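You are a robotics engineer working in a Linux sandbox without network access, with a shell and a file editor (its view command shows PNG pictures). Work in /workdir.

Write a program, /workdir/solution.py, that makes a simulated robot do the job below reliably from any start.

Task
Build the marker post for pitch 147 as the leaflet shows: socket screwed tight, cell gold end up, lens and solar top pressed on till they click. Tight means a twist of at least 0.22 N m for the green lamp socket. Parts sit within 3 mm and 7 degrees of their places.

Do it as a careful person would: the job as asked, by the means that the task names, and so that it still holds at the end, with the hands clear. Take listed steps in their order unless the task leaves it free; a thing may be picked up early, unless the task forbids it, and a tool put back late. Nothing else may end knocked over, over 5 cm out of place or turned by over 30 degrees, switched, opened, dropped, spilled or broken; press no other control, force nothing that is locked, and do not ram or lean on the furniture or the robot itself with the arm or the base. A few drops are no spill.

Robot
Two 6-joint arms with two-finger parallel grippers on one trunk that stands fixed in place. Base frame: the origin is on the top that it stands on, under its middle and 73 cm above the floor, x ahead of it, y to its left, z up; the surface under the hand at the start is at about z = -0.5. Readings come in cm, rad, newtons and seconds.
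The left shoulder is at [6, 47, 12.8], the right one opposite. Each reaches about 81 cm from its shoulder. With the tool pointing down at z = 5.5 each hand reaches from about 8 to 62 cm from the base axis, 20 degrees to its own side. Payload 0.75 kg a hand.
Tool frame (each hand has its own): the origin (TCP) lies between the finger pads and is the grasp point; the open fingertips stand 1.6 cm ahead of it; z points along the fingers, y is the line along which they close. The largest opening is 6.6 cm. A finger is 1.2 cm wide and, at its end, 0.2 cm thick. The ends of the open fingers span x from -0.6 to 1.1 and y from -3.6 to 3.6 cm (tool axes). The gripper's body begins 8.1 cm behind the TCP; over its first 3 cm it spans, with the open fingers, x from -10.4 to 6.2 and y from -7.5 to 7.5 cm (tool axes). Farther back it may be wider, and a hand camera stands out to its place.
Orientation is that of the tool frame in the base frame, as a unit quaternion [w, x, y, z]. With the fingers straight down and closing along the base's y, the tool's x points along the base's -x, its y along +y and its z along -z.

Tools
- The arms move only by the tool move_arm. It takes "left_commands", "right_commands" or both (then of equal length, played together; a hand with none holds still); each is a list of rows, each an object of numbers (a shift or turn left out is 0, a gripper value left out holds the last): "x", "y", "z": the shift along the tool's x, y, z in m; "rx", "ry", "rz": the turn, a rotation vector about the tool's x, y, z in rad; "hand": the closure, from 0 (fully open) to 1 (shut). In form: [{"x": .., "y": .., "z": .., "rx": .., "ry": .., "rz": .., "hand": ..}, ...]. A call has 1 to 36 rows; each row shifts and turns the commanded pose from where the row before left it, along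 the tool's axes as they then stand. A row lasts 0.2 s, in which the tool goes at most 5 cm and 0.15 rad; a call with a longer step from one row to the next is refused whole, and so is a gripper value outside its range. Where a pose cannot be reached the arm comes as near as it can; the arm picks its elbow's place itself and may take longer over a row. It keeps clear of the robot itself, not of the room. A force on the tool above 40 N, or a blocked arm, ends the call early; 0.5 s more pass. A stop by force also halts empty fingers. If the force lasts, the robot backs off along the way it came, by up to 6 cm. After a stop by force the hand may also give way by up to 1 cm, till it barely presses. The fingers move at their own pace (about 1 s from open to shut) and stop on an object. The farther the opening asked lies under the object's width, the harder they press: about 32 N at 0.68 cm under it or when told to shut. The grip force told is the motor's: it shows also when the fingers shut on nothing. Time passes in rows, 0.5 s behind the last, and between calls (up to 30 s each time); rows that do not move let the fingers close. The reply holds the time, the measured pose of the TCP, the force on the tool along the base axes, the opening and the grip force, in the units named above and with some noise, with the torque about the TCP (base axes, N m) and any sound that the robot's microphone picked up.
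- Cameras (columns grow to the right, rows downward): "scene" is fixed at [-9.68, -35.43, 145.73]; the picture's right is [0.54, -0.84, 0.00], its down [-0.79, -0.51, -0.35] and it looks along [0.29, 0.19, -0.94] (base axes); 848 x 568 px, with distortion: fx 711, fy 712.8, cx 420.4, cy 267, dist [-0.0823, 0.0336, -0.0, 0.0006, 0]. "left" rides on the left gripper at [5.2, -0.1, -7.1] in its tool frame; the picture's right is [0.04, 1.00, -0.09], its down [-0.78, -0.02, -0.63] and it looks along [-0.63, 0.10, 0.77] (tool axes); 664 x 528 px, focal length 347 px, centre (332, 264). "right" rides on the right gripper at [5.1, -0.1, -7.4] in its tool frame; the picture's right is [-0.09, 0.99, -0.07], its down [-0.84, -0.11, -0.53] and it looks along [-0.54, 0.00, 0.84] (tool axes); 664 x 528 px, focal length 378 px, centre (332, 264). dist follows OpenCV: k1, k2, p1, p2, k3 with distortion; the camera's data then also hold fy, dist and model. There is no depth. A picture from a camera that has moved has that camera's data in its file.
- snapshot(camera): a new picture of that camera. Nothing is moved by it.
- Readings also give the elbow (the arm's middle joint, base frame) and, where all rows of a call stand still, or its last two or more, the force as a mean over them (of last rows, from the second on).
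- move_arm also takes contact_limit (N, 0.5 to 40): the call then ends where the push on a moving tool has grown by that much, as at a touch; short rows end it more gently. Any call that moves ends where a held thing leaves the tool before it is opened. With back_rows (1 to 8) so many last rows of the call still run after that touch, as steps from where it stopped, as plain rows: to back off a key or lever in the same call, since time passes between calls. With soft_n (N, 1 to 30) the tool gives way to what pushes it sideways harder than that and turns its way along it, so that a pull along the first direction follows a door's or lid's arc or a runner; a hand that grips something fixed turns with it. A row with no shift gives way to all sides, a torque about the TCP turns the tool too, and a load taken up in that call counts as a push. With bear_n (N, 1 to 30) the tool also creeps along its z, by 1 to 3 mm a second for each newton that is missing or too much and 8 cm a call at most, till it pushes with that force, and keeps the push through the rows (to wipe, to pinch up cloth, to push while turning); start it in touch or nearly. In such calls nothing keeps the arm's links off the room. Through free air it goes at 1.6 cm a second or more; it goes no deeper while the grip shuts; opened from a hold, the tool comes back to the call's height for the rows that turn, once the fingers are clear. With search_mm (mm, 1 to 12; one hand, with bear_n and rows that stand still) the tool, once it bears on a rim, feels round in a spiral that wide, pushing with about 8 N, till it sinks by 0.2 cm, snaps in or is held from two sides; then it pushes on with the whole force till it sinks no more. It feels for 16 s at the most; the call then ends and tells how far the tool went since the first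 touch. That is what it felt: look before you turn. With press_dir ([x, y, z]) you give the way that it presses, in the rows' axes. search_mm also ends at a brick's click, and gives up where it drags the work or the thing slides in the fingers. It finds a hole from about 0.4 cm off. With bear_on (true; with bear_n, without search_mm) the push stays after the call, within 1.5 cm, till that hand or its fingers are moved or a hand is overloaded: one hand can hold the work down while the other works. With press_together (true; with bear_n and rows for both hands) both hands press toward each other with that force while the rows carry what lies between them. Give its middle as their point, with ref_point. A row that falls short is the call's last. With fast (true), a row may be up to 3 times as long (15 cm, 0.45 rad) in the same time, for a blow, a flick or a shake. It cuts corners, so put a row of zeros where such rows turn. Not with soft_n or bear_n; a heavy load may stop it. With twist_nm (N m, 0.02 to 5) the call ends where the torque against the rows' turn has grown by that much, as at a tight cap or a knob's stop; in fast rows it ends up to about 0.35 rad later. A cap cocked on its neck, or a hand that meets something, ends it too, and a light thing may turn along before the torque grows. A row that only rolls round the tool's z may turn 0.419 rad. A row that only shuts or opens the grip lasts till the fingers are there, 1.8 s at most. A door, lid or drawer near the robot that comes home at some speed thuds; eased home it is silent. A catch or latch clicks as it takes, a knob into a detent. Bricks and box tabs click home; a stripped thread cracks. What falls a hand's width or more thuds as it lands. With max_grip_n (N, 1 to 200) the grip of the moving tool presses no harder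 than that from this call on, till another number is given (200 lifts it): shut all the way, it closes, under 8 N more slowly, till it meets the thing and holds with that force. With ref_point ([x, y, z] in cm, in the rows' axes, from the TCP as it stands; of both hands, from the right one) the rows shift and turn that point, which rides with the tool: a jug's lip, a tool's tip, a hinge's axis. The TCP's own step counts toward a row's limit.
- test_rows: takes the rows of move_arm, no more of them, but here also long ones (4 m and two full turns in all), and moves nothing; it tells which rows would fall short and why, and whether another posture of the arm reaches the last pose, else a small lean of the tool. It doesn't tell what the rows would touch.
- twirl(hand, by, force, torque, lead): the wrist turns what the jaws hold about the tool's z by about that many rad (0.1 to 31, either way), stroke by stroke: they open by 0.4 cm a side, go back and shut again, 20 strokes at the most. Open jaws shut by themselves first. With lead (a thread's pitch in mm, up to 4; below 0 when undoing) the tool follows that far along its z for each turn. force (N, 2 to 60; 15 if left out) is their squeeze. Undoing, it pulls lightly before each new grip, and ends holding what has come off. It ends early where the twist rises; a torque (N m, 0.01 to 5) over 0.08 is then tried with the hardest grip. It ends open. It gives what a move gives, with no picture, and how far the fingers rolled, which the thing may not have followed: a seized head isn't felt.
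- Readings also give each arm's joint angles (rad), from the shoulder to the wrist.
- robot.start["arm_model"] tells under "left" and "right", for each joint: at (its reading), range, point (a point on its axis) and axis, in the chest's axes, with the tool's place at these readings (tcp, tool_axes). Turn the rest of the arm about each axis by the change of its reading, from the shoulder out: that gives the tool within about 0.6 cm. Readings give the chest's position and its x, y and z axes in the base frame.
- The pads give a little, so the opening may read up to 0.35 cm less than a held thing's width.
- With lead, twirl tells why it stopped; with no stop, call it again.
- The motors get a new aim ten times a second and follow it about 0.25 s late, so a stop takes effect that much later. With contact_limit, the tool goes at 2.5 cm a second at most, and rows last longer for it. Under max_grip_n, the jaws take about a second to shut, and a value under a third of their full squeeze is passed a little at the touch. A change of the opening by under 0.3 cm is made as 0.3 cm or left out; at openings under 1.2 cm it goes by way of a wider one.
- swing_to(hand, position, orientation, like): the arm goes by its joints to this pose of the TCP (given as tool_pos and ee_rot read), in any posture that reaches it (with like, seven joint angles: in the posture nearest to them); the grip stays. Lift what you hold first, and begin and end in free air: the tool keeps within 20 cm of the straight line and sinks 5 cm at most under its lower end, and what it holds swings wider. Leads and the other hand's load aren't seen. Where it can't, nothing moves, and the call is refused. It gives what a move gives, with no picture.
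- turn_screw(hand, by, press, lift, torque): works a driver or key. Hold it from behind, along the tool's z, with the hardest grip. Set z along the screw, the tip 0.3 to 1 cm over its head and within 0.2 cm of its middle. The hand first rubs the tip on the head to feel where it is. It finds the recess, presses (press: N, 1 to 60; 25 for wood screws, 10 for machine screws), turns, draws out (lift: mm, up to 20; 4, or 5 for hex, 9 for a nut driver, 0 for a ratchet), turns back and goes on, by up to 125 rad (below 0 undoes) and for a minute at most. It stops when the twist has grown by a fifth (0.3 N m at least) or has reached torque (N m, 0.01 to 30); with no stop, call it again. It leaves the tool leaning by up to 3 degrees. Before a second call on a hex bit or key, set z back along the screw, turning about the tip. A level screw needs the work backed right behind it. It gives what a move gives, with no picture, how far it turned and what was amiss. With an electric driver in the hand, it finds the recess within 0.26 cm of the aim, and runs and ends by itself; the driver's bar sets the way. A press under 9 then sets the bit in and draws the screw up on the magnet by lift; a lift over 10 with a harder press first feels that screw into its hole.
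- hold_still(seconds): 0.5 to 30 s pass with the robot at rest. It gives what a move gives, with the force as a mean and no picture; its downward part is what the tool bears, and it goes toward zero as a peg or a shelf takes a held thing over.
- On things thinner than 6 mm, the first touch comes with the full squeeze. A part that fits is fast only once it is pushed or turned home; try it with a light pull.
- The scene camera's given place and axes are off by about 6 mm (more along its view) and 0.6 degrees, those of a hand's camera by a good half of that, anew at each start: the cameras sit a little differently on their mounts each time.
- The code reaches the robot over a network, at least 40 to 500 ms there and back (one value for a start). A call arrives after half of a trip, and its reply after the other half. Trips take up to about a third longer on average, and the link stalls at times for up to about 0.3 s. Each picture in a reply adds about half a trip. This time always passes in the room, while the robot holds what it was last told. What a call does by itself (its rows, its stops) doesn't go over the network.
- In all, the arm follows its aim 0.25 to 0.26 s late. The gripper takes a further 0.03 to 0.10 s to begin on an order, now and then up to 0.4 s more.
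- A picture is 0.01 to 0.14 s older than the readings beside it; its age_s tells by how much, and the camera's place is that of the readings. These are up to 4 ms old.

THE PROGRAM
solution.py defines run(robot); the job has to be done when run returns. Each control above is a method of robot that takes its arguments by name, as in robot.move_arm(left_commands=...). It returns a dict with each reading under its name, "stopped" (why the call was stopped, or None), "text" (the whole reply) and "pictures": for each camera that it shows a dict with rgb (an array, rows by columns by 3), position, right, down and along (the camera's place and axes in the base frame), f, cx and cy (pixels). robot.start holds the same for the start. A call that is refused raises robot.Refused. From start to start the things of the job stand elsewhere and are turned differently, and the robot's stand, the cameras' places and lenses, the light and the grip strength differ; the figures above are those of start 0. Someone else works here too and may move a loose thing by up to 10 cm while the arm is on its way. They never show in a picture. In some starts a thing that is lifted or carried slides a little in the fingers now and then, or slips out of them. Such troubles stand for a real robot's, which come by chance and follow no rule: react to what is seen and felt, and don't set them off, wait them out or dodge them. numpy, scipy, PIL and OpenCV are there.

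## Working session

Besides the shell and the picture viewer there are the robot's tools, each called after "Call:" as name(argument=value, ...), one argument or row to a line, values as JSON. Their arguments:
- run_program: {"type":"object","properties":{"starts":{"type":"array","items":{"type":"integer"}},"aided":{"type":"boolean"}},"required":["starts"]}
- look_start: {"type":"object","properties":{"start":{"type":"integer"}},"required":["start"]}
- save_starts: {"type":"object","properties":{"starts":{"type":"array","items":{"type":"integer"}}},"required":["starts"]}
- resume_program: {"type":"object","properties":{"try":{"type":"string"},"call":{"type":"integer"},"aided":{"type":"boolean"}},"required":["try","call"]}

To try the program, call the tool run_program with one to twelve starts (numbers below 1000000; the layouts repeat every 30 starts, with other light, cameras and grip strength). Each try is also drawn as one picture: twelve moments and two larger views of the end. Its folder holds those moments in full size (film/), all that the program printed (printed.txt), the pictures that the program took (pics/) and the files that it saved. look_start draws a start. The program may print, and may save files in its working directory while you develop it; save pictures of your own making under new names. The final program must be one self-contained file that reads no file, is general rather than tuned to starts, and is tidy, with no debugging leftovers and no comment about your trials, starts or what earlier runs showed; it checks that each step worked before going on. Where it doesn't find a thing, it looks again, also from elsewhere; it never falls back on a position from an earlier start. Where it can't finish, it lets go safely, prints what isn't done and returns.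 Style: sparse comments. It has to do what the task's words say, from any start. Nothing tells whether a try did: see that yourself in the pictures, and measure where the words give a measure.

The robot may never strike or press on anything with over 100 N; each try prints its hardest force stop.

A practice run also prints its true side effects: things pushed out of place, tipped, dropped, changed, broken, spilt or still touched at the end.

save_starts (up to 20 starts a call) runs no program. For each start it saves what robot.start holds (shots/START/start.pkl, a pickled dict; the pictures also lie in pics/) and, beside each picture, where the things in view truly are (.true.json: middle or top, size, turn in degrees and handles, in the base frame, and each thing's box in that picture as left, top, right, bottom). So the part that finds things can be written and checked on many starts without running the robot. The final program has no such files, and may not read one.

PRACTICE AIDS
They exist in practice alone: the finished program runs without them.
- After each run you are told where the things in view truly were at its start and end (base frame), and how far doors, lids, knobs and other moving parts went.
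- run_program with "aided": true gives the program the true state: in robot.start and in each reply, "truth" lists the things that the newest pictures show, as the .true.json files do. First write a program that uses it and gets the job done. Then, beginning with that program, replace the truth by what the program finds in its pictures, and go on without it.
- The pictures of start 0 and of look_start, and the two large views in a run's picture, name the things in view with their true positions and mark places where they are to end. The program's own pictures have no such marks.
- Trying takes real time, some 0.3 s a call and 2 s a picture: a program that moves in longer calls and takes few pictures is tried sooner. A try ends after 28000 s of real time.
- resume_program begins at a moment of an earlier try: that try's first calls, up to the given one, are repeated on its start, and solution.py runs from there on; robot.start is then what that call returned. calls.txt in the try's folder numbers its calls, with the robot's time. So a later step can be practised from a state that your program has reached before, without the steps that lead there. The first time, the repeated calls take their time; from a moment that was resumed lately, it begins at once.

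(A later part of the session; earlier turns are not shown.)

```bash
cd /workdir && cat src/c_vision.py src/d_plan.py src/e_calib.py
```

```text
# ---------------------------------------------------------------- edges in pictures

FINGER_EDGES = np.array([[(1.643, 1.996, -2.5), (.83, .16, 1.59)], [(.83, 0, 1.59), (-.156, 0, 1.6)],
                         [(-.156, 0, 1.6), (-2.014, .513, -3.5)]])
FINGER_HULLS = (np.array([(.83, .16, 1.6), (.83, 0, 1.6), (-.16, 0, 1.6), (-2.6, .66, -5), (1.9, 2.55, -3.7),
                          (1.9, .5, -3.7), (-2.6, 2.5, -5)]),
                np.array([(x, y, z) for x, z in ((1.9, -2.8), (2.9, -3.8), (3.2, -4.7), (2.9, -5.7), (-2.7, -5),
                                                 (-2, -8)) for y in (.55, 2.65)]))


def camera_frame(picture):
    axes = np.stack([picture["right"], picture["down"], picture["along"]], 1)
    return frame(Rotation.from_matrix(axes).as_matrix(), picture["position"])


def both_fingers(points, width):
    return [(points + [0, width / 2, 0]) * [1, side, 1] for side in (1, -1)]


@lru_cache(None)
def loop(square, n):
    """Points round a unit square or circle, with their outward normals and their tangents."""
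    if square:
        normal = np.repeat([[1., 0, 0], [0, 1, 0], [-1, 0, 0], [0, -1, 0]], n, 0)
        tangent = np.cross(UP, normal)
        return normal + tangent * np.tile(np.linspace(-.85, .85, n), 4)[:, None], normal, tangent
    angle = (np.arange(4 * n) + .5) * np.pi / 2 / n
    normal = np.c_[np.cos(angle), np.sin(angle), 0 * angle]
    return normal, normal, np.cross(UP, normal)


def crossing(square, r, points, rays):
    """Where rays enter and leave an endless upright prism."""
    p, v = points[:, :2], rays[:, :2]
    if square:
        a, b = (-r - p) / v, (r - p) / v
        return np.minimum(a, b).max(1), np.maximum(a, b).min(1)
    a, b = (v * v).sum(1), (p * v).sum(1)
    d = b * b - a * ((p * p).sum(1) - r * r)
    root = np.sign(d) * np.sqrt(abs(d))
    return (-b - root) / a, (-b + root) / a


def hidden(shape, points, eye, grow=-.02):
    rays = eye - points
    rays[abs(rays) < 1e-6] = 1e-6
    covered = np.zeros(len(points), bool)
    for s in shape:
        if s.z1 > s.z0:
            g = grow - .45 * s.bevel * (grow < 0)
            a, b = (s.z0 - g - points[:, Z]) / rays[:, Z], (s.z1 + g - points[:, Z]) / rays[:, Z]
            enter, leave = crossing(s.square, s.r + g, points, rays)
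            enter = np.maximum(np.maximum(enter, np.minimum(a, b)), 0)
            leave = np.minimum(np.minimum(leave, np.maximum(a, b)), 1)
            hit = leave > enter
            if s.hole:
                hole_enter, hole_leave = crossing(s.square, s.hole - grow, points, rays)
                hit &= (hole_enter > enter) | (hole_leave < leave)
            covered |= hit
    return covered


def outline(shape, eye, clear=False):
    """Points, tangents and weights of the edges of a shape that can be seen from the eye."""
    found = []

    def edge(corner, tangent, face_a, face_b, bevel):
        ray = eye - corner
        sees_a, sees_b = (ray * face_a).sum(1) > 0, (ray * face_b).sum(1) > 0
        across, out = unit(np.cross(tangent, ray)), unit(face_a + face_b)
        graze = np.where((sees_a != sees_b)[:, None], across * np.sign((across * out).sum(1))[:, None], out)
        found.append((corner + bevel * (graze - face_a - face_b), tangent,
                      np.where(sees_a != sees_b, 1, (.5 if bevel else 1) * (sees_a & sees_b))))

    for s in shape:
        ring, normal, tangent = loop(s.square, int(np.clip(4.5 * s.r, 6, 18)))
        edge(ring * s.r + UP * s.z1, tangent, normal, UP, s.bevel)
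        if s.z1 - s.z0 < .3:
            continue
        edge(ring * s.r + UP * s.z0, tangent, normal, -UP, s.bevel)
        if s.hole:
            ring, normal, tangent = loop(s.square, int(np.clip(4.5 * s.hole, 7, 18)))
            edge(ring * s.hole + UP * s.z1, tangent, -normal, UP, 0)
            edge(ring * s.hole + UP * s.z0, tangent, -normal, -UP, 0)
        n = int(np.clip(2 * (s.z1 - s.z0), 3, 20))
        levels = (s.z0 + (s.z1 - s.z0) * (np.arange(n) + .5) / n)[:, None] * UP
        if s.square:
            _, a, b = loop(True, n)
            edge(s.r * (a + b) + np.tile(levels, (4, 1)), UP + 0 * a, a, b, s.bevel)
        elif norm(eye[:2]) > s.r:
            for side in (-1, 1):
                angle = np.arctan2(eye[Y], eye[X]) + side * np.arccos(s.r / norm(eye[:2]))
                found.append((levels + [s.r * np.cos(angle), s.r * np.sin(angle), 0], UP + 0 * levels, np.ones(n)))
    points, tangents, weights = map(np.concatenate, zip(*found))
    weights = np.maximum(weights * ~hidden(shape, points, eye), .5 * clear)
    keep = (weights > 0) & (abs((unit(eye - points) * tangents).sum(1)) < .97)
    return points[keep], tangents[keep], weights[keep]


def sample(image, uv):
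    uv = np.asarray(uv, np.float32)
    flat = uv.reshape(-1, 2)
    grid = np.resize(flat, (len(flat) // 1024 + 1, min(len(flat) + 1, 1024), 2))
    values = cv2.remap(image, grid, None, cv2.INTER_LINEAR)
    return values.reshape(-1, *image.shape[2:])[:len(flat)].reshape(uv.shape[:-1] + image.shape[2:])


@lru_cache(12)
def slopes(view):
    image = cv2.GaussianBlur(view.rgb.astype(np.float32), (0, 0), .7)
    gain = 1 / (8 * (25 + cv2.GaussianBlur(image.mean(2), (0, 0), 5)))[..., None]
    return [(cv2.Sobel(image, -1, *order) * gain * 5000).astype(np.int16) for order in ((1, 0), (0, 1))]


class View:
    """A picture from a hand's camera."""

    def __init__(self, arm, picture):
        self.arm, self.rgb, self.f = arm, picture["rgb"], picture["f"]
        self.centre = np.array([picture["cx"], picture["cy"]]) - .5
        self.q, self.width = arm.q, arm.width
        self.mask_fingers()

    def mask_fingers(self):
        free = np.zeros(self.rgb.shape[:2], np.uint8)
        free[1:-1, 1:-1] = 1
        for hull in FINGER_HULLS:
            for points in both_fingers(hull, self.width):
                uv = self.pixels(apply(inv(self.arm.mount), points))
                cv2.fillConvexPoly(free, cv2.convexHull(uv.round().astype(np.int32)), 0)
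        self.free = cv2.erode(free, np.ones((9, 9)))

    @property
    def tool(self):
        return self.arm.links(self.q)[2]

    @property
    def pose(self):
        return self.tool @ self.arm.mount

    def pixels(self, seen):
        return seen[..., :2] / np.maximum(seen[..., 2:], .1) * self.f + self.centre

    def rays(self, uv):
        return unit(np.c_[(uv - self.centre) / self.f, np.ones(len(uv))])

    def project(self, points):
        return self.pixels(apply(inv(self.pose), points))

    def rank(self, point):
        """Low for a view that shows the point from near by."""
        seen = apply(inv(self.pose), point)
        return norm(seen) + 100 * (sample(self.free, self.pixels(seen)) == 0)

    def strength(self, uv, normals):
        """Contrast across edges with the given normals; uv has a row of places for each normal."""
        gx, gy = (sample(g, uv) / np.float32(5000) for g in slopes(self))
        nx, ny = normals.T.astype(np.float32)[..., None, None]
        across = ((gx * nx + gy * ny) ** 2).sum(2)
        return np.sqrt(across) * (across / ((gx * gx + gy * gy).sum(2) + 1e-6)) ** 2 * sample(self.free, uv)

    def seek(self, uv, normals, reach):
        """Offset to the likeliest edge along each normal, and the trust in it."""
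        offsets = np.arange(-np.ceil(reach) - 1, np.ceil(reach) + 1.5)
        g = self.strength(uv[:, None] + offsets[:, None] * normals[:, None], normals)
        a, b, c = g[:, :-2], g[:, 1:-1], g[:, 2:]
        peak = (b > a) & (b >= c) & (b > .008)
        best = np.arange(len(g)), (peak * b / (b + .12) * np.exp(-(offsets[1:-1] / reach) ** 2)).argmax(1)
        a, b, c = a[best], b[best], c[best]
        fraction = np.clip(.5 * (a - c) / np.minimum(a - 2 * b + c, -1e-9), -1, 1)
        return offsets[best[1] + 1] + fraction, peak[best] * b / (b + .03)

    def edges(self, thing, pose, others=()):
        """The thing's visible edge points (in its own frame), their pixels, pixel normals and weights."""
        camera = self.pose
        relative = inv(camera) @ pose
        points, tangents, weights = outline(thing.shape, inv(relative)[:3, 3], thing.kind == "lens")
        seen = apply(relative, points)
        uv = self.pixels(seen)
        keep = (seen[:, Z] > 2) & (sample(self.free, uv) > 0)
        ray = unit(pose[:3, 3] - camera[:3, 3])
        for other in others:
            near = other.kind == "foot" or thing.kind == "foot" or norm(np.cross(other.middle - camera[:3, 3], ray)) < 10
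            if near and other is not thing and other.kind != "lens":
                back = inv(other.pose)
                keep &= ~hidden(other.shape, apply(back @ pose, points), apply(back, camera[:3, 3]),
                                -.02 if other.fitted and thing.fitted else .1)
        return points[keep], uv[keep], pixel_normals(seen, tangents @ relative[:3, :3].T)[keep], weights[keep]

    def gradient(self, relative, points, normals):
        """Change of the pixels along their normals with a twist of the points' frame."""
        seen = apply(relative, points)
        g = np.c_[normals, -(normals * seen[:, :2]).sum(1) / seen[:, Z]] * self.f / seen[:, 2:] @ relative[:3, :3]
        return np.c_[g, np.cross(points, g)]


def pixel_normals(seen, tangents):
    t = unit(tangents[:, :2] * seen[:, 2:] - seen[:, :2] * tangents[:, 2:])
    return np.c_[-t[:, Y], t[:, X]]


def robust_step(gradient, offsets, weights, width, stiffness, pull):
    """Least squares that discounts outliers, with a prior that pulls the step toward pull."""
    step = np.zeros(gradient.shape[1])
    for _ in range(5):
        trust = weights / (1 + ((offsets - gradient @ step) / width) ** 2) ** 2
        step = np.linalg.solve(gradient.T @ (gradient * trust[:, None]) + stiffness,
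                               gradient.T @ (trust * offsets) + stiffness @ pull)
    return step, trust


def fit(things, views, others, doubt, pivot=None, reaches=(12, 8, 5, 3, 2, 2)):
    """The motion that best lays the things' edges on those in the views, and the share of the edges that then match.

    doubt tells how far the things may have shifted along and turned about the axes of the pivot frame."""
    pivot = shift(*things[0].middle) if pivot is None else pivot
    change, share = EYE, 0.
    for reach in reaches:
        found = []
        for view, thing in itertools.product(views, things):
            local = inv(pivot) @ thing.pose
            points, uv, normals, weights = view.edges(thing, pivot @ change @ local, others)
            if len(points):
                offsets, trust = view.seek(uv, normals, reach)
                found.append((view.gradient(inv(view.pose) @ pivot @ change, apply(local, points), normals),
                              offsets, trust * weights, weights))
        if sum(len(f[1]) for f in found) < 15:
            return EYE, 0.
        gradient, offsets, trust, weights = map(np.concatenate, zip(*found))
        step, trust = robust_step(gradient, offsets, trust, .3 * reach + .4, np.diag(np.power(doubt, -2.)),
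                                  -untwist(change))
        change, share = change @ twist(step), trust.sum() / weights.sum()
    return pivot @ change @ inv(pivot), share


def find_mount(arm, views):
    """Sets the camera's true place on the hand from the open fingers, which stay sharp in the mean of many views."""
    rgb = np.exp(sum(np.log(view.rgb + np.float32(8)) for view in views) / len(views))
    mean = View(arm, dict(rgb=rgb, f=views[0].f, cx=views[0].centre[X] + .5, cy=views[0].centre[Y] + .5))
    mean.free[5:-5, 5:-5] = 1
    ends = np.concatenate(both_fingers(FINGER_EDGES, OPEN))
    points = np.concatenate([np.linspace(a, b, 18)[2:-2] for a, b in ends])
    tangents = np.repeat(unit(ends[:, 1] - ends[:, 0]), 14, 0)
    change = EYE
    for reach in (40, 30, 20, 12, 6, 3, 2):
        relative = inv(arm.told_mount) @ change
        seen = apply(relative, points)
        normals = pixel_normals(seen, tangents @ relative[:3, :3].T)
        offsets, trust = mean.seek(mean.pixels(seen), normals, reach)
        step, _ = robust_step(mean.gradient(relative, points, normals), offsets, trust ** 2, reach / 2,
                              np.diag([1.] * 3 + [3e4] * 3), -untwist(change))
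        change = change @ twist(step)
    arm.mount = inv(change) @ arm.told_mount
    for view in views:
        view.mask_fingers()


# ---------------------------------------------------------------- moving clear of things

PARK = np.array([0, -.75, 1.75, 0, 1.85])
MAST = [Box(shift(z=3), (0, 0, 5), 5.8), Box(shift(-8, 0, 33) @ spin(Y, -.31), (0, 0, 28), 3),
        Box(shift(-14, 0, 62), (6, 6, 9), 3)]


class Space:
    """What one arm has to keep clear of."""

    def __init__(self, bench, arm, skip=(), other_parked=True):
        self.arm = arm
        self.boxes = MAST + bench.fixtures + [box for thing in bench.things if thing not in skip
                                              and thing is not arm.load for box in thing.boxes()]
        self.bases = []
        for other in bench.arms:
            x, y, _ = other.shoulder[:3, 3]
            self.bases += [Box(shift(x - 6, y), (16.3, 10.7, .5), 0), Box(shift(x - .3, y), (2.6, 1.5, 9.3), 9),
                           Box(shift(x, y, 12), (0, 0, 4), 6)]
            if other is not arm:
                q = np.r_[PARK, other.q[5]] if other_parked else other.q
                centres, radii = other.balls(q, np.array([(-2, 0, -10, 10), (0, 0, -2, 5.5)]))
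                self.boxes += [Box(shift(*c), (0, 0, r), r) for c, r in zip(centres, radii)]

    def clearance(self, q, hand, landing=False):
        """The smallest gap round the arm in each posture; when landing, the fingertips may meet the table."""
        centres, radii = self.arm.balls(q, hand)
        heights = centres[..., Z].copy()
        heights[..., -len(hand):] += 9 * landing * (hand[:, Z] > -2)
        gap = np.minimum(distance(self.boxes, centres), heights) - radii
        links, own = centres[..., :len(radii) - len(hand) - 2, :], centres[..., -len(hand):, :]
        to_links = norm(own[..., None, :] - links[..., None, :, :], axis=-1).min(-1) - 3
        return np.minimum(gap.min(-1), (np.minimum(distance(self.bases, own), to_links) - hand[:, 3]).min(-1))

    def ease(self, ways, hand):
        """For each way of tool poses: above 0 if the arm can go it, and 1 if with room to spare."""
        q = self.arm.solve(ways)
        ease = np.minimum(4 * leeway(q).min(1) - .2, 1) - 2 * (abs(np.diff(q, axis=1)) > 1).any((1, 2))
        able = ease > -.1
        if able.any():
            ease[able] = np.minimum(ease[able], 1.2 * self.clearance(q[able], hand, True).min(1) + .2)
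        for barred in self.arm.barred:
            ease -= np.exp(-span(q, barred).min(1) / 15)
        return np.where(able, ease, -9)

    def route(self, goal, hand, margin):
        """Corners of a free way in joint space, found by growing a tree from each end."""
        ends = np.array([self.arm.q, goal])
        tight = self.clearance(ends, hand) - .3

        def advance(a, b):
            """The last free posture on the way from a to b."""
            q = np.linspace(a, b, int(span(a, b) / 2) + 2)
            need = np.minimum((tight + .15 * span(q[:, None], ends)).min(1), margin)
            free = (self.clearance(q, hand) >= need) & (leeway(q) > min(leeway(ends).min() - .01, .05))
            return b if free.all() else q[max(free.argmin() - 2, 0)]

        trees = [[[ends[0]]], [[ends[1]]]]
        for attempt in range(1200):
            spread = min(attempt * .02, .8) * np.array([.5, .7, .7, 1, 1, 1])
            via = ends[0] + rng.uniform() * (ends[1] - ends[0]) + rng.normal(0, spread)
            joined = 0
            for tree in trees:
                branch = tree[span(np.array([way[-1] for way in tree]), via).argmin()]
                reached = advance(branch[-1], via)
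                joined += reached is via
                if reached is via or span(reached, branch[-1]) > 4:
                    tree.append(branch + [reached])
            if joined == 2:
                way, i = trees[0][-1] + trees[1][-1][-2::-1], 0
                while i < len(way) - 2:
                    j = next(j for j in range(len(way) - 1, i, -1) if j == i + 1 or advance(way[i], way[j]) is way[j])
                    del way[i + 1:j]
                    i += 1
                return way
        raise Trouble(f"no free way for the {self.arm.side} arm")


def span(a, b):
    """Roughly how far the hand moves between two postures."""
    return norm((a - b) * [50, 50, 45, 25, 25, 20], axis=-1)


def load_balls(thing, hold):
    r = min(thing.radius, thing.height / 2) * 1.2
    ring = loop(thing.square, 3)[0] * max(thing.radius - .7 * r, 0)
    points = np.vstack([ring + UP * z for z in (.8 * r, thing.height - .8 * r)])
    return np.c_[apply(hold, points), np.full(len(points), r)]


def travel(bench, arm, goal, margin=3.):
    """Takes the arm to a posture through free air."""
    hand = arm.hand_balls(arm.width)
    if arm.load:
        hand = np.vstack([hand, load_balls(arm.load, arm.hold)])
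    for attempt in range(3):
        way = Space(bench, arm, other_parked=False).route(goal, hand, margin + 2 * attempt)
        path = []
        for a, b in zip(way, way[1:]):
            eased = (1 - np.cos(np.linspace(0, np.pi, int(span(a, b) / 1.9) + 3)[1:])) / 2
            path.extend(a + (b - a) * eased[:, None])
        try:
            return arm.follow(path, learn=.4)
        except Trouble:
            if arm.reply["stopped"]:
                raise
    raise Trouble(f"the {arm.side} arm cannot get there")


def viewpoints(bench, arm, target, away, slope, bearing=(-180, 180)):
    """Free postures from which the camera sees the target; away, slope and bearing are ranges for the line of sight."""
    n = 1500
    cameras = (shift(*target) @ spin(Z, rng.uniform(*bearing, n) * DEG) @ spin(Y, (90 + rng.uniform(*slope, n)) * DEG)
               @ spin(Z, rng.uniform(-np.pi, np.pi, n)))
    cameras[:, :3, 3] -= cameras[:, :3, Z] * rng.uniform(*away, (n, 1))
    q = arm.solve(cameras @ spin(X, -.22) @ inv(arm.mount))
    q = q[(leeway(q) > .12) & (abs(q[:, 0]) < 2.3) & (abs(q[:, 3]) < 1.7)]
    return q[Space(bench, arm).clearance(q, arm.hand_balls(OPEN)) > 3]


def park(bench, arm):
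    if span(arm.q, np.r_[PARK, arm.q[5]]) > 3:
        travel(bench, arm, np.r_[PARK, arm.q[5]])


# ---------------------------------------------------------------- calibration

ERROR_DOUBT = np.r_[.7, .7, 1.2, [.012] * 3, .01, .02, .02, [.04] * 3, [.02] * 3, [.004] * 3]
Matches = namedtuple("Matches", "views rays")


def match_views(views):
    """Features that two views share: the two views' numbers and the two rays in their cameras' frames."""
    sift, features = cv2.SIFT_create(1500, contrastThreshold=.008, enable_precise_upscale=True), []
    for view in views:
        grey = (16 * np.sqrt(view.rgb.mean(2))).astype(np.uint8)
        points, marks = sift.detectAndCompute(grey, cv2.erode(view.free, np.ones((9, 9))))
        if len(points) > 1:
            features.append((views.index(view), view.rays(cv2.KeyPoint_convert(points)), unit(np.sqrt(marks))))
    pairs, rays = [], []
    for (i, rays_i, marks_i), (j, rays_j, marks_j) in itertools.combinations(features, 2):
        likeness = marks_i @ marks_j.T
        a, b = np.arange(len(likeness)), likeness.argmax(1)
        best, mutual = likeness[a, b], likeness.max(0)[b]
        likeness[a, b] = 0
        keep = (best >= mutual) & (1 - best < .6 * (1 - likeness.max(1)))
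        pairs.append(np.tile([i, j], (keep.sum(), 1)))
        rays.append(np.stack([rays_i[keep], rays_j[b[keep]]], 1))
    return Matches(np.concatenate(pairs), np.concatenate(rays))


def sight_lines(views, matches):
    poses = np.array([view.pose for view in views])[matches.views]
    return poses[..., :3, 3], np.einsum("...ij,...j", poses[..., :3, :3], matches.rays)


def table_misfit(views, matches):
    """By how many pixels the two sight lines of each match miss each other on the table."""
    eyes, rays = sight_lines(views, matches)
    reach = eyes[..., Z] / np.maximum(-rays[..., Z], .15)
    spots = eyes + rays * reach[..., None]
    return (spots[:, 0] - spots[:, 1])[:, :2] * 500 / norm(reach ** 2 / eyes[..., Z], axis=1, keepdims=True)


def calibrate(arms, views, matches):
    """Sets the arms' errors and camera mounts so that all views agree on the table's pattern, with the table at z = 0."""
    def misfit(errors):
        for arm, mount, own in zip(arms, mounts, errors.reshape(len(arms), -1)):
            arm.errors, arm.mount = own[:12], twist(own[12:]) @ mount
        return table_misfit(views, matches)

    mounts, errors = [arm.mount for arm in arms], np.zeros(len(arms) * len(ERROR_DOUBT))
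    stiffness = np.diag(np.tile(ERROR_DOUBT, len(arms)) ** -2)
    for width in np.geomspace(30, 1, 24).tolist() + [1] * 4:
        near = norm(misfit(errors), axis=1) < 4 * width + 6
        matches = Matches(matches.views[near], matches.rays[near])
        miss = misfit(errors)
        gradient = np.stack([(misfit(errors + d) - miss).ravel() / 1e-4 for d in 1e-4 * np.eye(len(errors))], 1)
        trust = np.repeat((1 + (miss * miss).sum(1) / width ** 2) ** -2 / (2 * width) ** 2, 2)
        errors = errors - np.linalg.solve(gradient.T @ (gradient * trust[:, None]) + stiffness,
                                          gradient.T @ (trust * miss.ravel()) + stiffness @ errors)
    return (norm(misfit(errors), axis=1) < 1.5).sum()
```

```bash
cd /workdir && cat src/f_find.py src/g_bench.py
```

```text
# ---------------------------------------------------------------- finding things

class Chart:
    """The views laid over each other on a plane and on layers parallel to it."""

    def __init__(self, views, plane, half, cell=.15):
        self.views, self.cell = views, cell
        self.corner = plane @ shift(-half[X], -half[Y])
        self.size = int(2 * half[X] / cell), int(2 * half[Y] / cell)
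        self.layers = {}

    def warps(self, height=0.):
        """Each view's picture on the layer, with a weight that falls with the distance."""
        columns, rows = (np.arange(n, dtype=np.float32) * self.cell for n in self.size)
        for view in self.views:
            relative = inv(view.pose) @ self.corner @ shift(z=height)
            x, y, z = inv(relative)[:3, 3].tolist()
            lens = [[view.f, 0, view.centre[X]], [0, view.f, view.centre[Y]], [0, 0, 1]]
            to_view = lens @ relative[:3, [X, Y, 3]] * [self.cell, self.cell, 1]
            rgb, free = (cv2.warpPerspective(image, to_view, self.size, flags=cv2.WARP_INVERSE_MAP | cv2.INTER_LINEAR)
                         for image in (view.rgb, view.free))
            ahead = np.add.outer(rows * relative[Z, Y], columns * relative[Z, X]) > 2 - relative[Z, 3]
            away = np.add.outer((rows - y) ** 2, (columns - x) ** 2) + z * z
            if (free * ahead).any():
                yield rgb, free * ahead * max(z, 0) / np.sqrt(away) / (1 + (away / 45 ** 2) ** 2)

    def mosaic(self):
        total = np.full(self.size[::-1] + (4,), 1e-9)
        for rgb, weight in self.warps():
            total += np.dstack([rgb, weight > 0]) * weight[..., None] ** 2
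        return (total[..., :3] / total[..., 3:]).astype(np.float32)

    def layer(self, height):
        """The mean direction of edges on the layer, as a vector of twice their angle."""
        if height not in self.layers:
            total = np.zeros((3,) + self.size[::-1], np.float32)
            for rgb, weight in self.warps(height):
                image = cv2.GaussianBlur(cv2.LUT(rgb, np.log(np.arange(30, 286, dtype=np.float32))), (3, 3), .6)
                gx, gy = cv2.Sobel(image, -1, 1, 0, scale=1 / 8), cv2.Sobel(image, -1, 0, 1, scale=1 / 8)
                xx, xy, yy = (cv2.transform(g, np.ones((1, 3))) for g in (gx * gx, gx * gy, gy * gy))
                gain = weight / (xx + yy + .06 ** 2)
                total += [(xx - yy) * gain, 2 * xy * gain, weight]
            self.layers[height] = (total[:2] / (total[2] + .15)).astype(np.float16)
        return self.layers[height].astype(np.float32)

    def likeness(self, model):
        """How well the model, seen from above, matches at each place."""
        points, tangents, _ = outline(model.shape, apply(inv(model.pose), 300 * UP))
        points, tangents = apply(model.pose, points), tangents @ model.pose[:3, :3].T
        use = (abs(tangents[:, Z]) < .6) & (points[:, Z] < 8)
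        points, angle = points[use], 2 * np.arctan2(tangents[use, X], -tangents[use, Y])
        heights = np.round(points[:, Z] * 4) / 4
        r = int(abs(points[:, :2]).max() / self.cell) + 2
        across, down = (np.maximum(1 - abs(points[:, axis, None] / self.cell - np.arange(-r, r + 1)), 0)
                        for axis in (X, Y))
        return sum(cv2.filter2D(edges, -1, (down.T * part * (heights == height)) @ across / len(points))
                   for height in set(heights) for edges, part in zip(self.layer(height), (np.cos(angle), np.sin(angle))))

    def search(self, models, count):
        """The best matches of any of the models, which stand at the origin, as (likeness, thing)."""
        best, which = np.zeros(self.size[::-1], np.float32), np.zeros(self.size[::-1], int)
        for i, model in enumerate(models):
            likeness = self.likeness(model)
            which[likeness > best] = i
            best = np.maximum(best, likeness)
        found = []
        for _ in range(count):
            row, column = divmod(int(best.argmax()), self.size[X])
            model = models[which[row, column]]
            pose = self.corner @ shift(column * self.cell, row * self.cell) @ model.pose
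            found.append((best[row, column], Thing(model.kind, pose, model.scale)))
            cv2.circle(best, (column, row), int(2.5 / self.cell), -1, -1)
        return found


def likeliest_foot(views, scales):
    feet = [Thing("foot", spin(Z, yaw * DEG), scale) for yaw in range(0, 90, 4) for scale in scales]
    return Chart(views, *WORK_AREA, .5).search(feet, 1)[0][1]


def fit_foot(foot, views):
    """Fits the foot's place and its scale, which all parts share."""
    for reach in (8, 5, 3, 2, 2):
        change, share = fit([foot], views, [], [.5, .5, .002, 1e-4, 1e-4, .05], reaches=(reach, reach))
        foot.pose, found = change @ foot.pose, []
        for view in views:
            points, uv, normals, _ = view.edges(foot, foot.pose)
            if len(points):
                growth = (view.gradient(inv(view.pose) @ foot.pose, points, normals)[:, :3] * points).sum(1)
                found.append((growth[:, None], *view.seek(uv, normals, reach)))
        if found:
            step, _ = robust_step(*map(np.concatenate, zip(*found)), .3 * reach + .4, np.eye(1) * 1e3, np.zeros(1))
            foot.scale *= 1 + step[0]
    return share


def colours_at(thing, points, normals, views):
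    """The colours that the views show at points of a thing's surface."""
    seen = [np.zeros((0, 3))]
    for view in views:
        rays = apply(inv(thing.pose), view.pose[:3, 3]) - points
        uv = view.project(apply(thing.pose, points))
        clear = ((unit(rays) * normals).sum(1) > .4) & (norm(rays, axis=1) < 75) & (sample(view.free, uv) > 0)
        seen.append(sample(view.rgb, uv)[clear])
    seen = np.vstack(seen)
    return seen if len(seen) > 5 else np.full((1, 3), np.nan)


def colour_of(thing, views):
    """The median colours of a thing's upper face and of its side."""
    s = thing.shape[0]
    ring, normal, _ = loop(s.square, 6)
    upper = thing.pose[Z, Z] > -.5
    face = ring * (s.r + s.hole) / 2 + UP * upper * thing.height, UP * (1 if upper else -1)
    side = np.vstack([ring * s.r + UP * (s.z0 + k * (s.z1 - s.z0)) for k in (.3, .7)]), np.tile(normal, (2, 1))
    return [np.median(colours_at(thing, *spots, views), 0) for spots in (face, side)]


GLYPHS = {"green": [(.1, -1), (.1, 1.05), (-.4, .65)], "blue": [(.35, -1), (.35, 1.05), (-.7, -.5), (.75, -.5)],
          "red": [(-.7, 1), (.7, 1), (-.25, -1.05)], "tent": [(-1.25, -1.05), (0, 1.1), (1.25, -1.05), (-1.25, -1.05)]}


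def orient(part, views):
    """Tells a block's ends apart by its glyph, and the cell's by the gold."""
    if part.kind in GLYPHS:
        strokes = GLYPHS[part.kind]
        u, v = np.vstack([np.linspace(a, b, 10) for a, b in zip(strokes, strokes[1:])] * 4).T * part.scale
        _, normals, right = loop(True, len(u) // 4)
        points = normals * part.radius + right * u[:, None] + UP * (part.height / 2 + v[:, None])
    elif part.kind == "cell":
        normals = loop(False, 6)[0]
        points = normals * part.radius + UP * .9 * part.height
    else:
        return
    turned = Thing(part.kind, part.pose @ shift(z=part.height) @ spin(X, np.pi), part.scale)
    light = [np.log(colours_at(way, points, normals, views) + 10).mean() for way in (part, turned)]
    log("  orient", part.kind, round(light[0] - light[1], 3))
    if (light[1] - light[0]) * (-1 if part.kind == "tent" else 1) > 0:
        part.pose = turned.pose


def raised_points(views, matches):
    """The matched features that stand well above the table."""
    eyes, rays = sight_lines(views, matches)
    across = np.cross(rays[:, 0], rays[:, 1])
    reach = np.einsum("nki,ni->nk", np.cross(np.diff(eyes, axis=1), rays[:, ::-1]), across)
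    reach /= (across * across).sum(1, keepdims=True) + 1e-9
    points = eyes + rays * reach[..., None]
    good = (norm(points[:, 0] - points[:, 1], axis=1) < .25) & (norm(across, axis=1) > .15) & (reach.min(1) > 8)
    return points[good & (abs(points[:, 0, Z] - 20) < 15) & (reach.max(1) < 100)].mean(1)


def leaflet_plane(points):
    """The slanted plane with the most features: x to the reader's right, y up the page. None if there is none."""
    best = points[:0]
    for a, b, c in points[rng.integers(len(points), size=(400, 3))] if len(points) else ():
        normal = unit(np.cross(b - a, c - a))
        on = points[(abs((points - a) @ normal) < .4) & (norm(points - a, axis=1) < 45)]
        if .3 < abs(normal[Z]) < .8 and len(on) > len(best):
            best = on
    if len(best) < 60:
        return None
    normal = np.linalg.eigh(np.cov(best.T))[1][:, 0]
    normal *= np.sign(normal[Z])
    right = unit(np.cross(UP, normal))
    return frame(np.c_[right, np.cross(normal, right), normal], best.mean(0))


def find_page(plane, views):
    """The white sheet on the plane: its box and its picture, upright and with the paper at 1."""
    chart = Chart(views, plane, (45, 30), .1)
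    image = chart.mosaic()
    image /= np.percentile(image[240:360, 350:550], 70, axis=(0, 1))
    paper = cv2.morphologyEx((image.min(2) > .8).astype(np.uint8), cv2.MORPH_CLOSE, np.ones((9, 9)))
    paper[:max(int(-chart.corner[Z, 3] / plane[Z, Y] / chart.cell), 0)] = 0
    stats = cv2.connectedComponentsWithStats(cv2.morphologyEx(paper, cv2.MORPH_OPEN, np.ones((5, 5))))[2][1:]
    x, y, w, h, _ = max(stats, key=lambda s: s[cv2.CC_STAT_AREA], default=(0, 0, 1, 1, 0))
    pose = chart.corner @ shift((x + w / 2) * chart.cell, (y + h / 2) * chart.cell)
    return Box(pose, np.array([w, h, 0]) * chart.cell / 2, 0), image[y:y + h, x:x + w][::-1]


def read_order(page):
    """The number blocks' colours in steps 4, 5 and 6, which end the page's first row of six. None if unclear."""
    rows, columns, _ = page.shape
    order = []
    for step in (3, 4, 5):
        panel = page[int(.1 * rows):int(.28 * rows), columns * step // 6:columns * (step + 1) // 6].reshape(-1, 3)
        if len(panel):
            panel = panel / np.percentile(panel + 1e-6, 75, axis=0)
            excess = np.maximum(panel - np.median(panel, 1, keepdims=True) - .04, 0).mean(0)
            if excess.max() > 4 * np.median(excess) + .002:
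                order.append(("red", "green", "blue")[excess.argmax()])
    return order if len(set(order)) == 3 else None


# ---------------------------------------------------------------- knowing where everything is

KINDS = ["plinth", "band", "band", "green", "blue", "red", "tent", "cover", "socket", "cell", "ring", "lens", "top"]
COLOURS = {"plinth": (53, 50, 50), "band": (233, 201, 61), "green": (76, 151, 79), "blue": (67, 108, 173),
           "red": (197, 68, 60), "tent": (230, 225, 222), "cover": (147, 145, 141), "socket": (67, 88, 72),
           "cell": (218, 174, 101), "ring": (235, 230, 221), "lens": (155, 143, 124), "top": (53, 59, 100)}
FLANK_COLOURS = COLOURS | {"cell": (125, 80, 150), "top": (53, 50, 50)}
SWEEP = [(28, 58), (45, 55), (55, 42), (35, 42), (45, 28), (25, 28), (3, 26), (15, 14), (5, 10), (33, 12), (55, 14),
         (50, 0), (35, -3), (20, -3), (20, -18), (42, -18)]
WORK_AREA = shift(30, 0), (46, 76)
UNSEEN = ([Box(spin(Z, angle) @ shift(x=105), (50, 200, 200), 0) for angle in (-.35, .35)]
          + [Box(shift(x=45), (35, 25, 25), 0), Box(shift(x=65), (30, 100, 28), 0)])


def resting(kind, scale, turn):
    """A part that is turned so and rests on the table at the origin."""
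    part = Thing(kind, turn, scale)
    part.pose = shift(*UP * (part.radius if part.tipped == 1 else part.height / 2) - part.middle) @ turn
    return part


def models(kind, scale, tipped):
    yaws = range(0, 360, 9) if tipped == 1 else range(0, 90, 6) if SHAPES[kind][0].square else [0]
    return [resting(kind, scale, spin(Z, yaw * DEG) @ spin(Y, tipped * 90 * DEG)) for yaw in yaws]


def nearest(views, part):
    return sorted(views, key=lambda view: view.rank(part.middle))[:10]


def colour_match(part, views, tipped):
    """From 0 to 1, by the side of a part that is tipped once and else by the face that is up."""
    colour = colour_of(part, views)[tipped % 2]
    off = np.log(colour + 30) - np.log(np.add((FLANK_COLOURS if tipped else COLOURS)[part.kind], 30))
    return np.nan_to_num(np.exp(-9 * off.var() - .4 * off.mean() ** 2))


class Bench:
    """The arms and all that is known of what stands round them."""

    def __init__(self, robot):
        self.arms = [Arm(robot, side) for side in ("left", "right")]
        self.things, self.fixtures = [], UNSEEN
        self.foot = self.order = self.last_seen = None
        self.places = []
        self.post_moved = False

    @property
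    def post(self):
        return [thing for thing in self.things if thing.fitted]

    def top_of(self, things):
        return max(apply(inv(self.foot.pose) @ thing.pose, UP * thing.height)[Z] for thing in things)

    def take_turn(self, arm):
        for other in self.arms:
            if other is not arm:
                park(self, other)

    def look_at(self, target, count, away, slope, bearing=(-180, 180), arms=None):
        """Up to so many views of the target from places far apart, by the arm that has the most choice."""
        arm, postures = max(((arm, viewpoints(self, arm, target, away, slope, bearing)) for arm in arms or self.arms),
                            key=lambda choice: len(choice[1]))
        self.take_turn(arm)
        eyes, views = (arm.links(postures)[2] @ arm.mount)[:, :3, 3], []
        apart = np.full(len(eyes), 1e3)
        for _ in range(min(count, len(eyes))):
            i = apart.argmax()
            apart = np.minimum(apart, norm(eyes - eyes[i], axis=1))
            with suppress(Trouble):
                travel(self, arm, postures[i])
                views.append(arm.look())
        return views

    def sweep(self, away):
        return [view for arm in self.arms for x, y in SWEEP
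                for view in self.look_at((x, y * arm.outward, 0), 1, away, (40, 90), arms=[arm])]

    def survey(self):
        for arm in self.arms:
            raised = arm.q - np.outer(np.linspace(0, .3, 10), np.eye(6)[1])
            with suppress(Trouble):
                arm.follow(raised[leeway(raised) >= min(leeway(arm.q), .05)])
        views = []
        for _ in range(3):
            views += self.sweep((36, 58))
            for arm in self.arms:
                find_mount(arm, [view for view in views if view.arm is arm])
            matches = match_views(views)
            if calibrate(self.arms, views, matches) > 800 and self.find_foot(views):
                plane = leaflet_plane(raised_points(views, matches))
                if plane is not None and self.read_leaflet(plane, views):
                    break
        else:
            raise Trouble("the leaflet could not be read" if self.foot else "the foot was not found")
        missing = self.spot(KINDS, [Chart(views, *WORK_AREA)], [0])
        if missing:
            self.spot(missing, [Chart(views + self.sweep((25, 40)), *WORK_AREA)], range(3))
        self.places = np.array([thing.middle[:2] for thing in self.things])

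    def find_foot(self, views):
        foot = likeliest_foot(views, np.arange(.88, 1.13, .04))
        near = sorted(views, key=lambda view: norm(view.pose[:3, 3] - foot.middle))[:20]
        if fit_foot(foot, near) < .3:
            return False
        self.foot, self.things, foot.fitted = foot, [foot], True
        return True

    def find_post_again(self):
        views = self.look_at(self.foot.pose[:3, 3], 6, (48, 60), (45, 80))
        before = self.foot.pose
        move(self.post, likeliest_foot(views, [self.foot.scale]).pose @ inv(before))
        change, share = fit(self.post, views, self.things, [.5, .5, .002, 1e-4, 1e-4, .05])
        log("  post again", self.foot.middle, share)
        self.post_moved = share < .2
        move(self.post, before @ inv(self.foot.pose) if self.post_moved else change)
        if self.post_moved:
            raise Trouble("the post is not to be seen")

    def read_leaflet(self, plane, views):
        sheet, page = find_page(plane, views)
        facing = yaw_of(plane) / DEG + 90
        close = self.look_at(apply(sheet.pose, sheet.half * [.4, .5, 0]), 2, (25, 45), (20, 55), (facing - 35, facing + 35))
        sheet, page = find_page(plane, views + close)
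        self.order = read_order(page)
        if self.order:
            ridge = apply(sheet.pose, sheet.half * [0, 1, 0])
            stand = shift(*ridge[:2]) @ spin(Z, yaw_of(plane))
            self.fixtures = [Box(sheet.pose @ shift(z=-1), sheet.half + [.3, .3, 1.3], 0),
                             Box(stand @ shift(y=2), (sheet.half[X], 2.5, ridge[Z]), 0),
                             Box(stand @ shift(y=62), (200, 50, 200), 0)]
        return self.order

    def refit(self, part, views, reaches=(18, 12, 8, 5, 3, 2, 2)):
        yaw = .08 if part.square or part.tipped == 1 else 1e-4
        change, share = fit([part], views, self.things, [.4, .4, .02, 1e-4, 1e-4, yaw], reaches=reaches)
        move([part], change)
        return share / (.7 if part.kind == "lens" else 1)

    def spot(self, kinds, charts, tips):
        """Adds the loose parts of these kinds that the charts show, and returns the kinds that they do not."""
        kinds, found, views = list(kinds), [], charts[0].views
        for chart, kind, tipped in itertools.product(charts, dict.fromkeys(kinds), tips):
            if tipped == 2 and kind not in ("socket", "top"):
                continue
            for likeness, part in chart.search(models(kind, self.foot.scale, tipped), 8):
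                near = nearest(views, part)
                match = colour_match(part, near, tipped)
                if likeness > .15 and match > .5 and self.vacant(part):
                    found.append((match * self.refit(part, near, (4, 3, 2, 2)), part))
        for score, part in sorted(found, key=lambda entry: -entry[0]):
            log("  spot", part.kind, part.tipped, part.middle, round(score, 2)) if part.kind in kinds and self.vacant(part) else 0
            if score > .25 and part.kind in kinds and self.vacant(part):
                orient(part, nearest(views, part))
                kinds.remove(part.kind)
                self.things.append(part)
        return kinds

    def seek(self, kind, views, middle, half):
        """Adds a part of that kind if it lies in any way on that piece of the table or on the foot's plate."""
        plate = self.foot.pose @ shift(z=self.foot.shape[0].z1)
        self.spot([kind], [Chart(views, middle, half), Chart(views, plate, (12, 12))], range(3))

    def vacant(self, part):
        return distance(MAST + [box for thing in self.things for box in thing.boxes()], part.middle) > .4

    def forget(self, part):
        self.things.remove(part)
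        self.last_seen, part.fitted = part.middle, False


def move(things, change):
    for thing in things:
        thing.pose = change @ thing.pose
```

```bash
cd /workdir && cat src/h_handle.py dev/spy.py mk
```

```text
# ---------------------------------------------------------------- picking up and setting down

GRIP_HEIGHTS = {"socket": 1.3, "cell": 3.4, "ring": .9, "lens": 3.4, "top": 1.2}
SEATS = {"socket": 22.1, "cell": 23.12, "ring": 24.5, "lens": 23.75, "top": 28.38}
ENTRIES = {"socket": 22.8, "cell": 24.5, "ring": 27.95, "lens": 24.5, "top": 28.82}


def grasp_pose(part, heading, tilt):
    """The tool's pose for holding a part where it is; heading counts from the part's side."""
    pivot = frame(EYE[:3, :3], part.middle)
    if part.tipped == 1:
        pivot = pivot @ spin(Z, np.arctan2(part.pose[Y, Z], part.pose[X, Z]))
    else:
        pivot = pivot @ spin(Z, yaw_of(part.pose))
    along = GRIP_HEIGHTS.get(part.kind, SHAPES[part.kind][-1].z1 / 2) * part.scale
    if not part.tipped or part.kind in ("socket", "top"):
        pivot[:3, 3] = apply(part.pose, UP * along)
    if part.tipped != 1:
        tips = .3 * np.cos(tilt) + .5 * abs(np.sin(tilt))
        pivot[Z, 3] = max(pivot[Z, 3], part.middle[Z] - part.height / 2 + tips + .18)
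    behind = .2 * part.square * (tilt > 0)
    return pivot @ spin(Z, heading) @ shift(x=-behind) @ attitude(0, tilt) @ shift(*-PINCH)


def headings(part):
    count = 2 if part.tipped == 1 else 4 if part.square else 24
    return np.arange(count) * 2 * np.pi / count


def opening(part):
    return min(2 * part.radius + 1.2, OPEN)


def tilt_of(hold):
    """The tool's tilt when the held part is upright."""
    return np.arctan2(hold[X, Z], -hold[Z, Z])


def quarter_turns(hold):
    """How far from upright a part that is held so has to be set down."""
    tilt = tilt_of(hold) / DEG
    return np.sign(tilt) * np.ceil((abs(tilt) - 60) / 90)


def forward(tool):
    return unit(tool[..., :3, Z] * [1, 1, 0])


def nudged(tool, ahead=0., up=0.):
    tool = tool.copy()
    tool[..., :3, 3] += ahead * forward(tool) + up * UP
    return tool


def hovering(tool, up):
    """The tool raised, and drawn back as far as its camera needs to keep the place in sight."""
    return nudged(tool, .8 * up * np.minimum(tool[..., Z, :1], 0), up)


def levels(bench, part):
    """Heights on the post of the part's underside: where it rests, where it meets its guide, where it is clear."""
    plate, bar, _ = bench.foot.shape
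    if part.square:
        below = sum(other.height for other in bench.post if other.square and other not in (bench.foot, part))
        return plate.z1 + below, bar.z1, bench.foot.height
    return SEATS[part.kind] * part.scale, ENTRIES[part.kind] * part.scale, bench.top_of(bench.post)


def best_turn(bench, arm, part, hold):
    """The ease of putting a part that is held so on the post, and the turn about the post that gives it."""
    seat, _, clear = levels(bench, part)
    turns = np.arange(0, 360, 90 if part.square else 15) * DEG
    seated = bench.foot.pose @ shift(z=seat) @ spin(Z, turns) @ inv(hold)
    way = [nudged(seated, -6, 3)] + [nudged(seated, up=up) for up in np.linspace(0, clear - seat + 3.3, 6)]
    if part.square:
        way.append(nudged(seated, 4.2, clear - seat + 2.3))
    ease = Space(bench, arm, [part]).ease(np.stack(way, 1), arm.hand_balls(opening(part), False))
    stretch = arm.solve(way[-1])[:, 1]
    best = (ease - .2 * stretch).argmax()
    return ease[best], turns[best]


def grasps(bench, part, tilts, skip):
    """For each arm and tilt, the easiest grasp as (ease, arm, tool pose)."""
    for arm, tilt in itertools.product(bench.arms, tilts):
        tools = np.array([grasp_pose(part, heading, tilt * DEG) for heading in headings(part)])
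        ways = np.stack([hovering(tools, up) for up in (7, 4.5, 2, 0)] + [nudged(tools, up=7)], 1)
        ease = Space(bench, arm, [skip]).ease(ways, arm.hand_balls(opening(part)))
        best = (ease - .1 * arm.solve(tools)[:, 1]).argmax()
        yield ease[best], arm, tools[best]


def onward_grasp(bench, part, skip):
    """The easiest grasp that takes the part to the post or, if it is tipped, nearer to upright."""
    tilts = (42, -42, 34, -34) if part.tipped else (42, 45, 39, 32, 22) if part.square else (-40, -45, -32)
    options = [(-9, None, None)]
    for ease, arm, tool in grasps(bench, part, tilts, skip):
        hold = inv(tool) @ part.pose
        if ease > 0 and not part.tipped:
            ease = min(ease, best_turn(bench, arm, part, hold)[0])
            options.append((ease - abs(ease * (tilt_of(hold) - tilts[0] * DEG)), arm, tool))
        elif abs(quarter_turns(hold)) < part.tipped:
            options.append((ease, arm, tool))
    return max(options, key=lambda option: option[0])


def study(arm, view):
    """Finds from a view how the load sits in the fingers, where it may have slid or swung."""
    part, pivot = arm.load, view.tool @ shift(*PINCH)
    if abs(arm.width - 2 * part.radius) > .6:
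        raise Trouble(f"the {part.kind} is not in the fingers")
    end_on = not part.square and abs(view.pose[:3, Z] @ (view.tool @ arm.hold)[:3, Z]) > .85
    stiff = .02 if part.square else .003
    doubt = [.3, .05, .3, stiff, .004 if end_on else .1, stiff]
    fits = []
    for spread in (1, 2.2):
        for x, z, swing in itertools.product((0, -spread, spread), repeat=3):
            seed = twist([.4 * x, 0, .4 * z, 0, 0 if end_on else .18 * swing, 0])
            part.pose = pivot @ seed @ inv(pivot) @ view.tool @ arm.hold
            change, share = fit([part], [view], [], doubt, pivot, (14, 10, 7, 5, 3, 2, 2))
            moved = untwist(inv(pivot) @ change @ pivot @ seed)
            fits.append((share - .07 * np.sqrt(norm(moved * [3, 10, 3, 20, 8, 20])), share, change @ part.pose, moved))
        _, share, part.pose, moved = max(fits, key=lambda entry: entry[0])
        if share > .3:
            break
    log("  study", arm.robot.n, moved * [10, 10, 10, 57, 57, 57], round(share, 2), round(fits[0][1], 2), arm.width)
    arm.hold = inv(view.tool) @ part.pose
    log(view, [part])


def pick(bench, arm, part, tool):
    grasp = inv(part.pose) @ tool
    bench.take_turn(arm)
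    travel(bench, arm, arm.solve(hovering(tool, 7)))
    for height in (3, 1.5):
        view = arm.look()
        before = part.middle  # log
        share = bench.refit(part, [view])
        log("  look", arm.robot.n, (part.middle - before) * 10, round(share, 2))
        log(view, [part])
        if share < .22:
            bench.forget(part)
            raise Trouble(f"the {part.kind} is no longer where it was")
        arm.line(hovering(part.pose @ grasp, height))
    tool = part.pose @ grasp
    arm.grip(opening(part))
    arm.settle(hovering(tool, 1.5), (.15, .15, .5))
    arm.line(hovering(tool, .4))
    if arm.tool[Z, 3] - tool[Z, 3] < 1:
        arm.settle(tool, (.1, .1, .08))
        arm.grip(2 * part.radius + .4)
        arm.grip(0)
        arm.rest()
    log("  grip", arm.robot.n, arm.width, round(2 * part.radius, 2), (apply(arm.tool, PINCH) - apply(tool, PINCH)) * 10)
    if abs(arm.width - 2 * part.radius + .1) > .35:
        bench.forget(part)
        raise Trouble(f"the fingers missed the {part.kind}")
    arm.load, arm.hold = part, inv(arm.tool) @ part.pose
    arm.hold[Y, 3] -= apply(arm.hold, UP * part.height / 2)[Y]
    arm.line(nudged(tool, up=7))
    study(arm, arm.look())


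def release(arm):
    part, arm.load = arm.load, None
    arm.grip(opening(part))
    arm.rest()


def landing(bench, arm):
    """Where and how to set the load down so that it is most easily taken onward."""
    part, best = arm.load, (-9, None, None)
    tip = spin(Y, -quarter_turns(arm.hold) * 90 * DEG)
    tilt = np.clip(tilt_of(arm.hold) - quarter_turns(arm.hold) * 90 * DEG, -46 * DEG, 46 * DEG)
    upright = attitude(0, tilt_of(arm.hold)) @ arm.hold
    rest = resting(part.kind, part.scale, inv(tip) @ spin(Z, yaw_of(upright)))
    held = Thing(part.kind, attitude(0, tilt) @ arm.hold, part.scale)
    lean = norm(untwist(inv(rest.pose) @ held.pose)[3:])
    tool = shift(*rest.middle - held.middle + UP * part.radius * np.sin(lean)) @ attitude(0, tilt)
    space, hand = Space(bench, arm), arm.hand_balls(opening(part))
    for attempt in range(250):
        spot = rng.dirichlet(np.full(len(bench.places), .15)) @ bench.places
        if distance(space.boxes + space.bases, np.r_[spot, 1]) < part.radius + 4.5 - attempt / 100:
            continue
        places = shift(*spot) @ spin(Z, rng.uniform(-np.pi, np.pi, 12))
        ease = space.ease(np.stack([nudged(places @ tool, up=up) for up in (0, 2, 4.5, 7)], 1), hand)
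        for i in np.argsort(-ease)[:2]:
            if ease[i] > max(best[0], .1):
                after = Thing(part.kind, places[i] @ rest.pose, part.scale)
                prospect = min(ease[i], max(onward_grasp(bench, after, part)[0], ease[i] - 2))
                best = max(best, (prospect, places[i] @ tool, after.pose), key=lambda option: option[0])
        if best[0] > .8 - attempt / 200:
            break
    log("  landing", attempt, best[0], best[2] is not None and best[2][:3, 3])
    if best[1] is None:
        raise Trouble(f"no place to set the {part.kind} down")
    return best[1:]


def set_down(bench, arm):
    part = arm.load
    tool, pose = landing(bench, arm)
    middle = apply(tool @ arm.hold, UP * part.height / 2)
    travel(bench, arm, arm.solve(nudged(tool, up=7)))
    study(arm, arm.look())
    tool[:3, 3] += middle - apply(tool @ arm.hold, UP * part.height / 2)
    arm.line(nudged(tool, up=.8))
    arm.settle(nudged(tool, up=.05), (.3, .3, .1), .03)
    release(arm)
    part.pose, part.relays = pose, part.relays + 1
    arm.line(nudged(tool, up=7), .5)
    arm.grip(OPEN)


import pickle,time,builtins
_o=open('out.txt','w')
def print(*a):builtins.print(*a,file=_o,flush=True)
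np.set_printoptions(precision=2,suppress=True,linewidth=220)
NAME={'black post plinth':'plinth','yellow reflector band':'band','green number block':'green','blue number block':'blue','red number block':'red','white tent block':'tent','grey cover plate':'cover','purple lamp cell':'cell','white light ring':'ring','green lamp socket':'socket','clear lamp lens':'lens','black solar top':'top','marker post foot':'foot'}
class Spy:
    def __init__(s,r):s.r=r;s.start=r.start;s.Refused=r.Refused;s.n=0;s.shots=0;s.log=[('start',{},{a:b for a,b in r.start.items() if a!='pictures'})];s.truth=r.start.get('truth')
    def __getattr__(s,k):
        def f(**a):
            s.n+=1;r=getattr(s.r,k)(**a)
            s.log.append((k,a,{x:y for x,y in r.items() if x!='pictures'}))
            if k=='snapshot':s.truth=r.get('truth');s.shots+=1
            for l in r['text'].split('\n'):
                if k not in('snapshot',) and not l.startswith(('t:','left_','right_','chest','left joints','right joints')):print('   >>',s.n,k,l[:300])
            return r
        return f
def log(*a):
    if isinstance(a[0],View):
        v=a[0];im=v.rgb[...,::-1].copy()
        for t in a[1]:
            for u in v.edges(t,t.pose,a[2] if len(a)>2 else ())[1]:cv2.circle(im,tuple(u.round().astype(int)),1,(255,0,255),-1)
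        cv2.imwrite('d%04d.jpg'%v.arm.robot.n,im)
        STATE[v.arm.robot.n]=dict(side=v.arm.side,q=v.q,width=v.width,f=v.f,c=v.centre,hold=v.arm.hold,load=v.arm.load and v.arm.load.kind,shot=v.arm.robot.shots,truth=v.arm.robot.truth,things=[(t.kind,t.pose,t.fitted,t in a[1]) for t in BENCH[0].things])
    else:print(*[x.round(1 if abs(x).max(initial=0)>1.2 else 2) if isinstance(x,np.ndarray) else x for x in a])
STATE={};BENCH=[];_run=run;_B=Bench
class Bench(_B):
    def __init__(s,r):super().__init__(r);BENCH.append(s)
def run(robot):
    robot=Spy(robot);t0=time.time()
    try:_run(robot)
    finally:
        b=BENCH[0];print('END calls',robot.n,'shots',robot.shots,'cpu',round(time.process_time()),'wall',round(time.time()-t0))
        pickle.dump(robot.log,open('log.pkl','wb'));pickle.dump(dict(state=STATE,start=robot.start,arms=[(a.errors,a.mount) for a in b.arms],scale=b.foot and b.foot.scale,fix=[tuple(f) for f in b.fixtures],places=b.places),open('state.pkl','wb'))
#!/bin/sh
cd /workdir; cat src/[a-z]_*.py dev/spy.py > solution.py; python3 -c "import ast;ast.parse(open('solution.py').read())"
```

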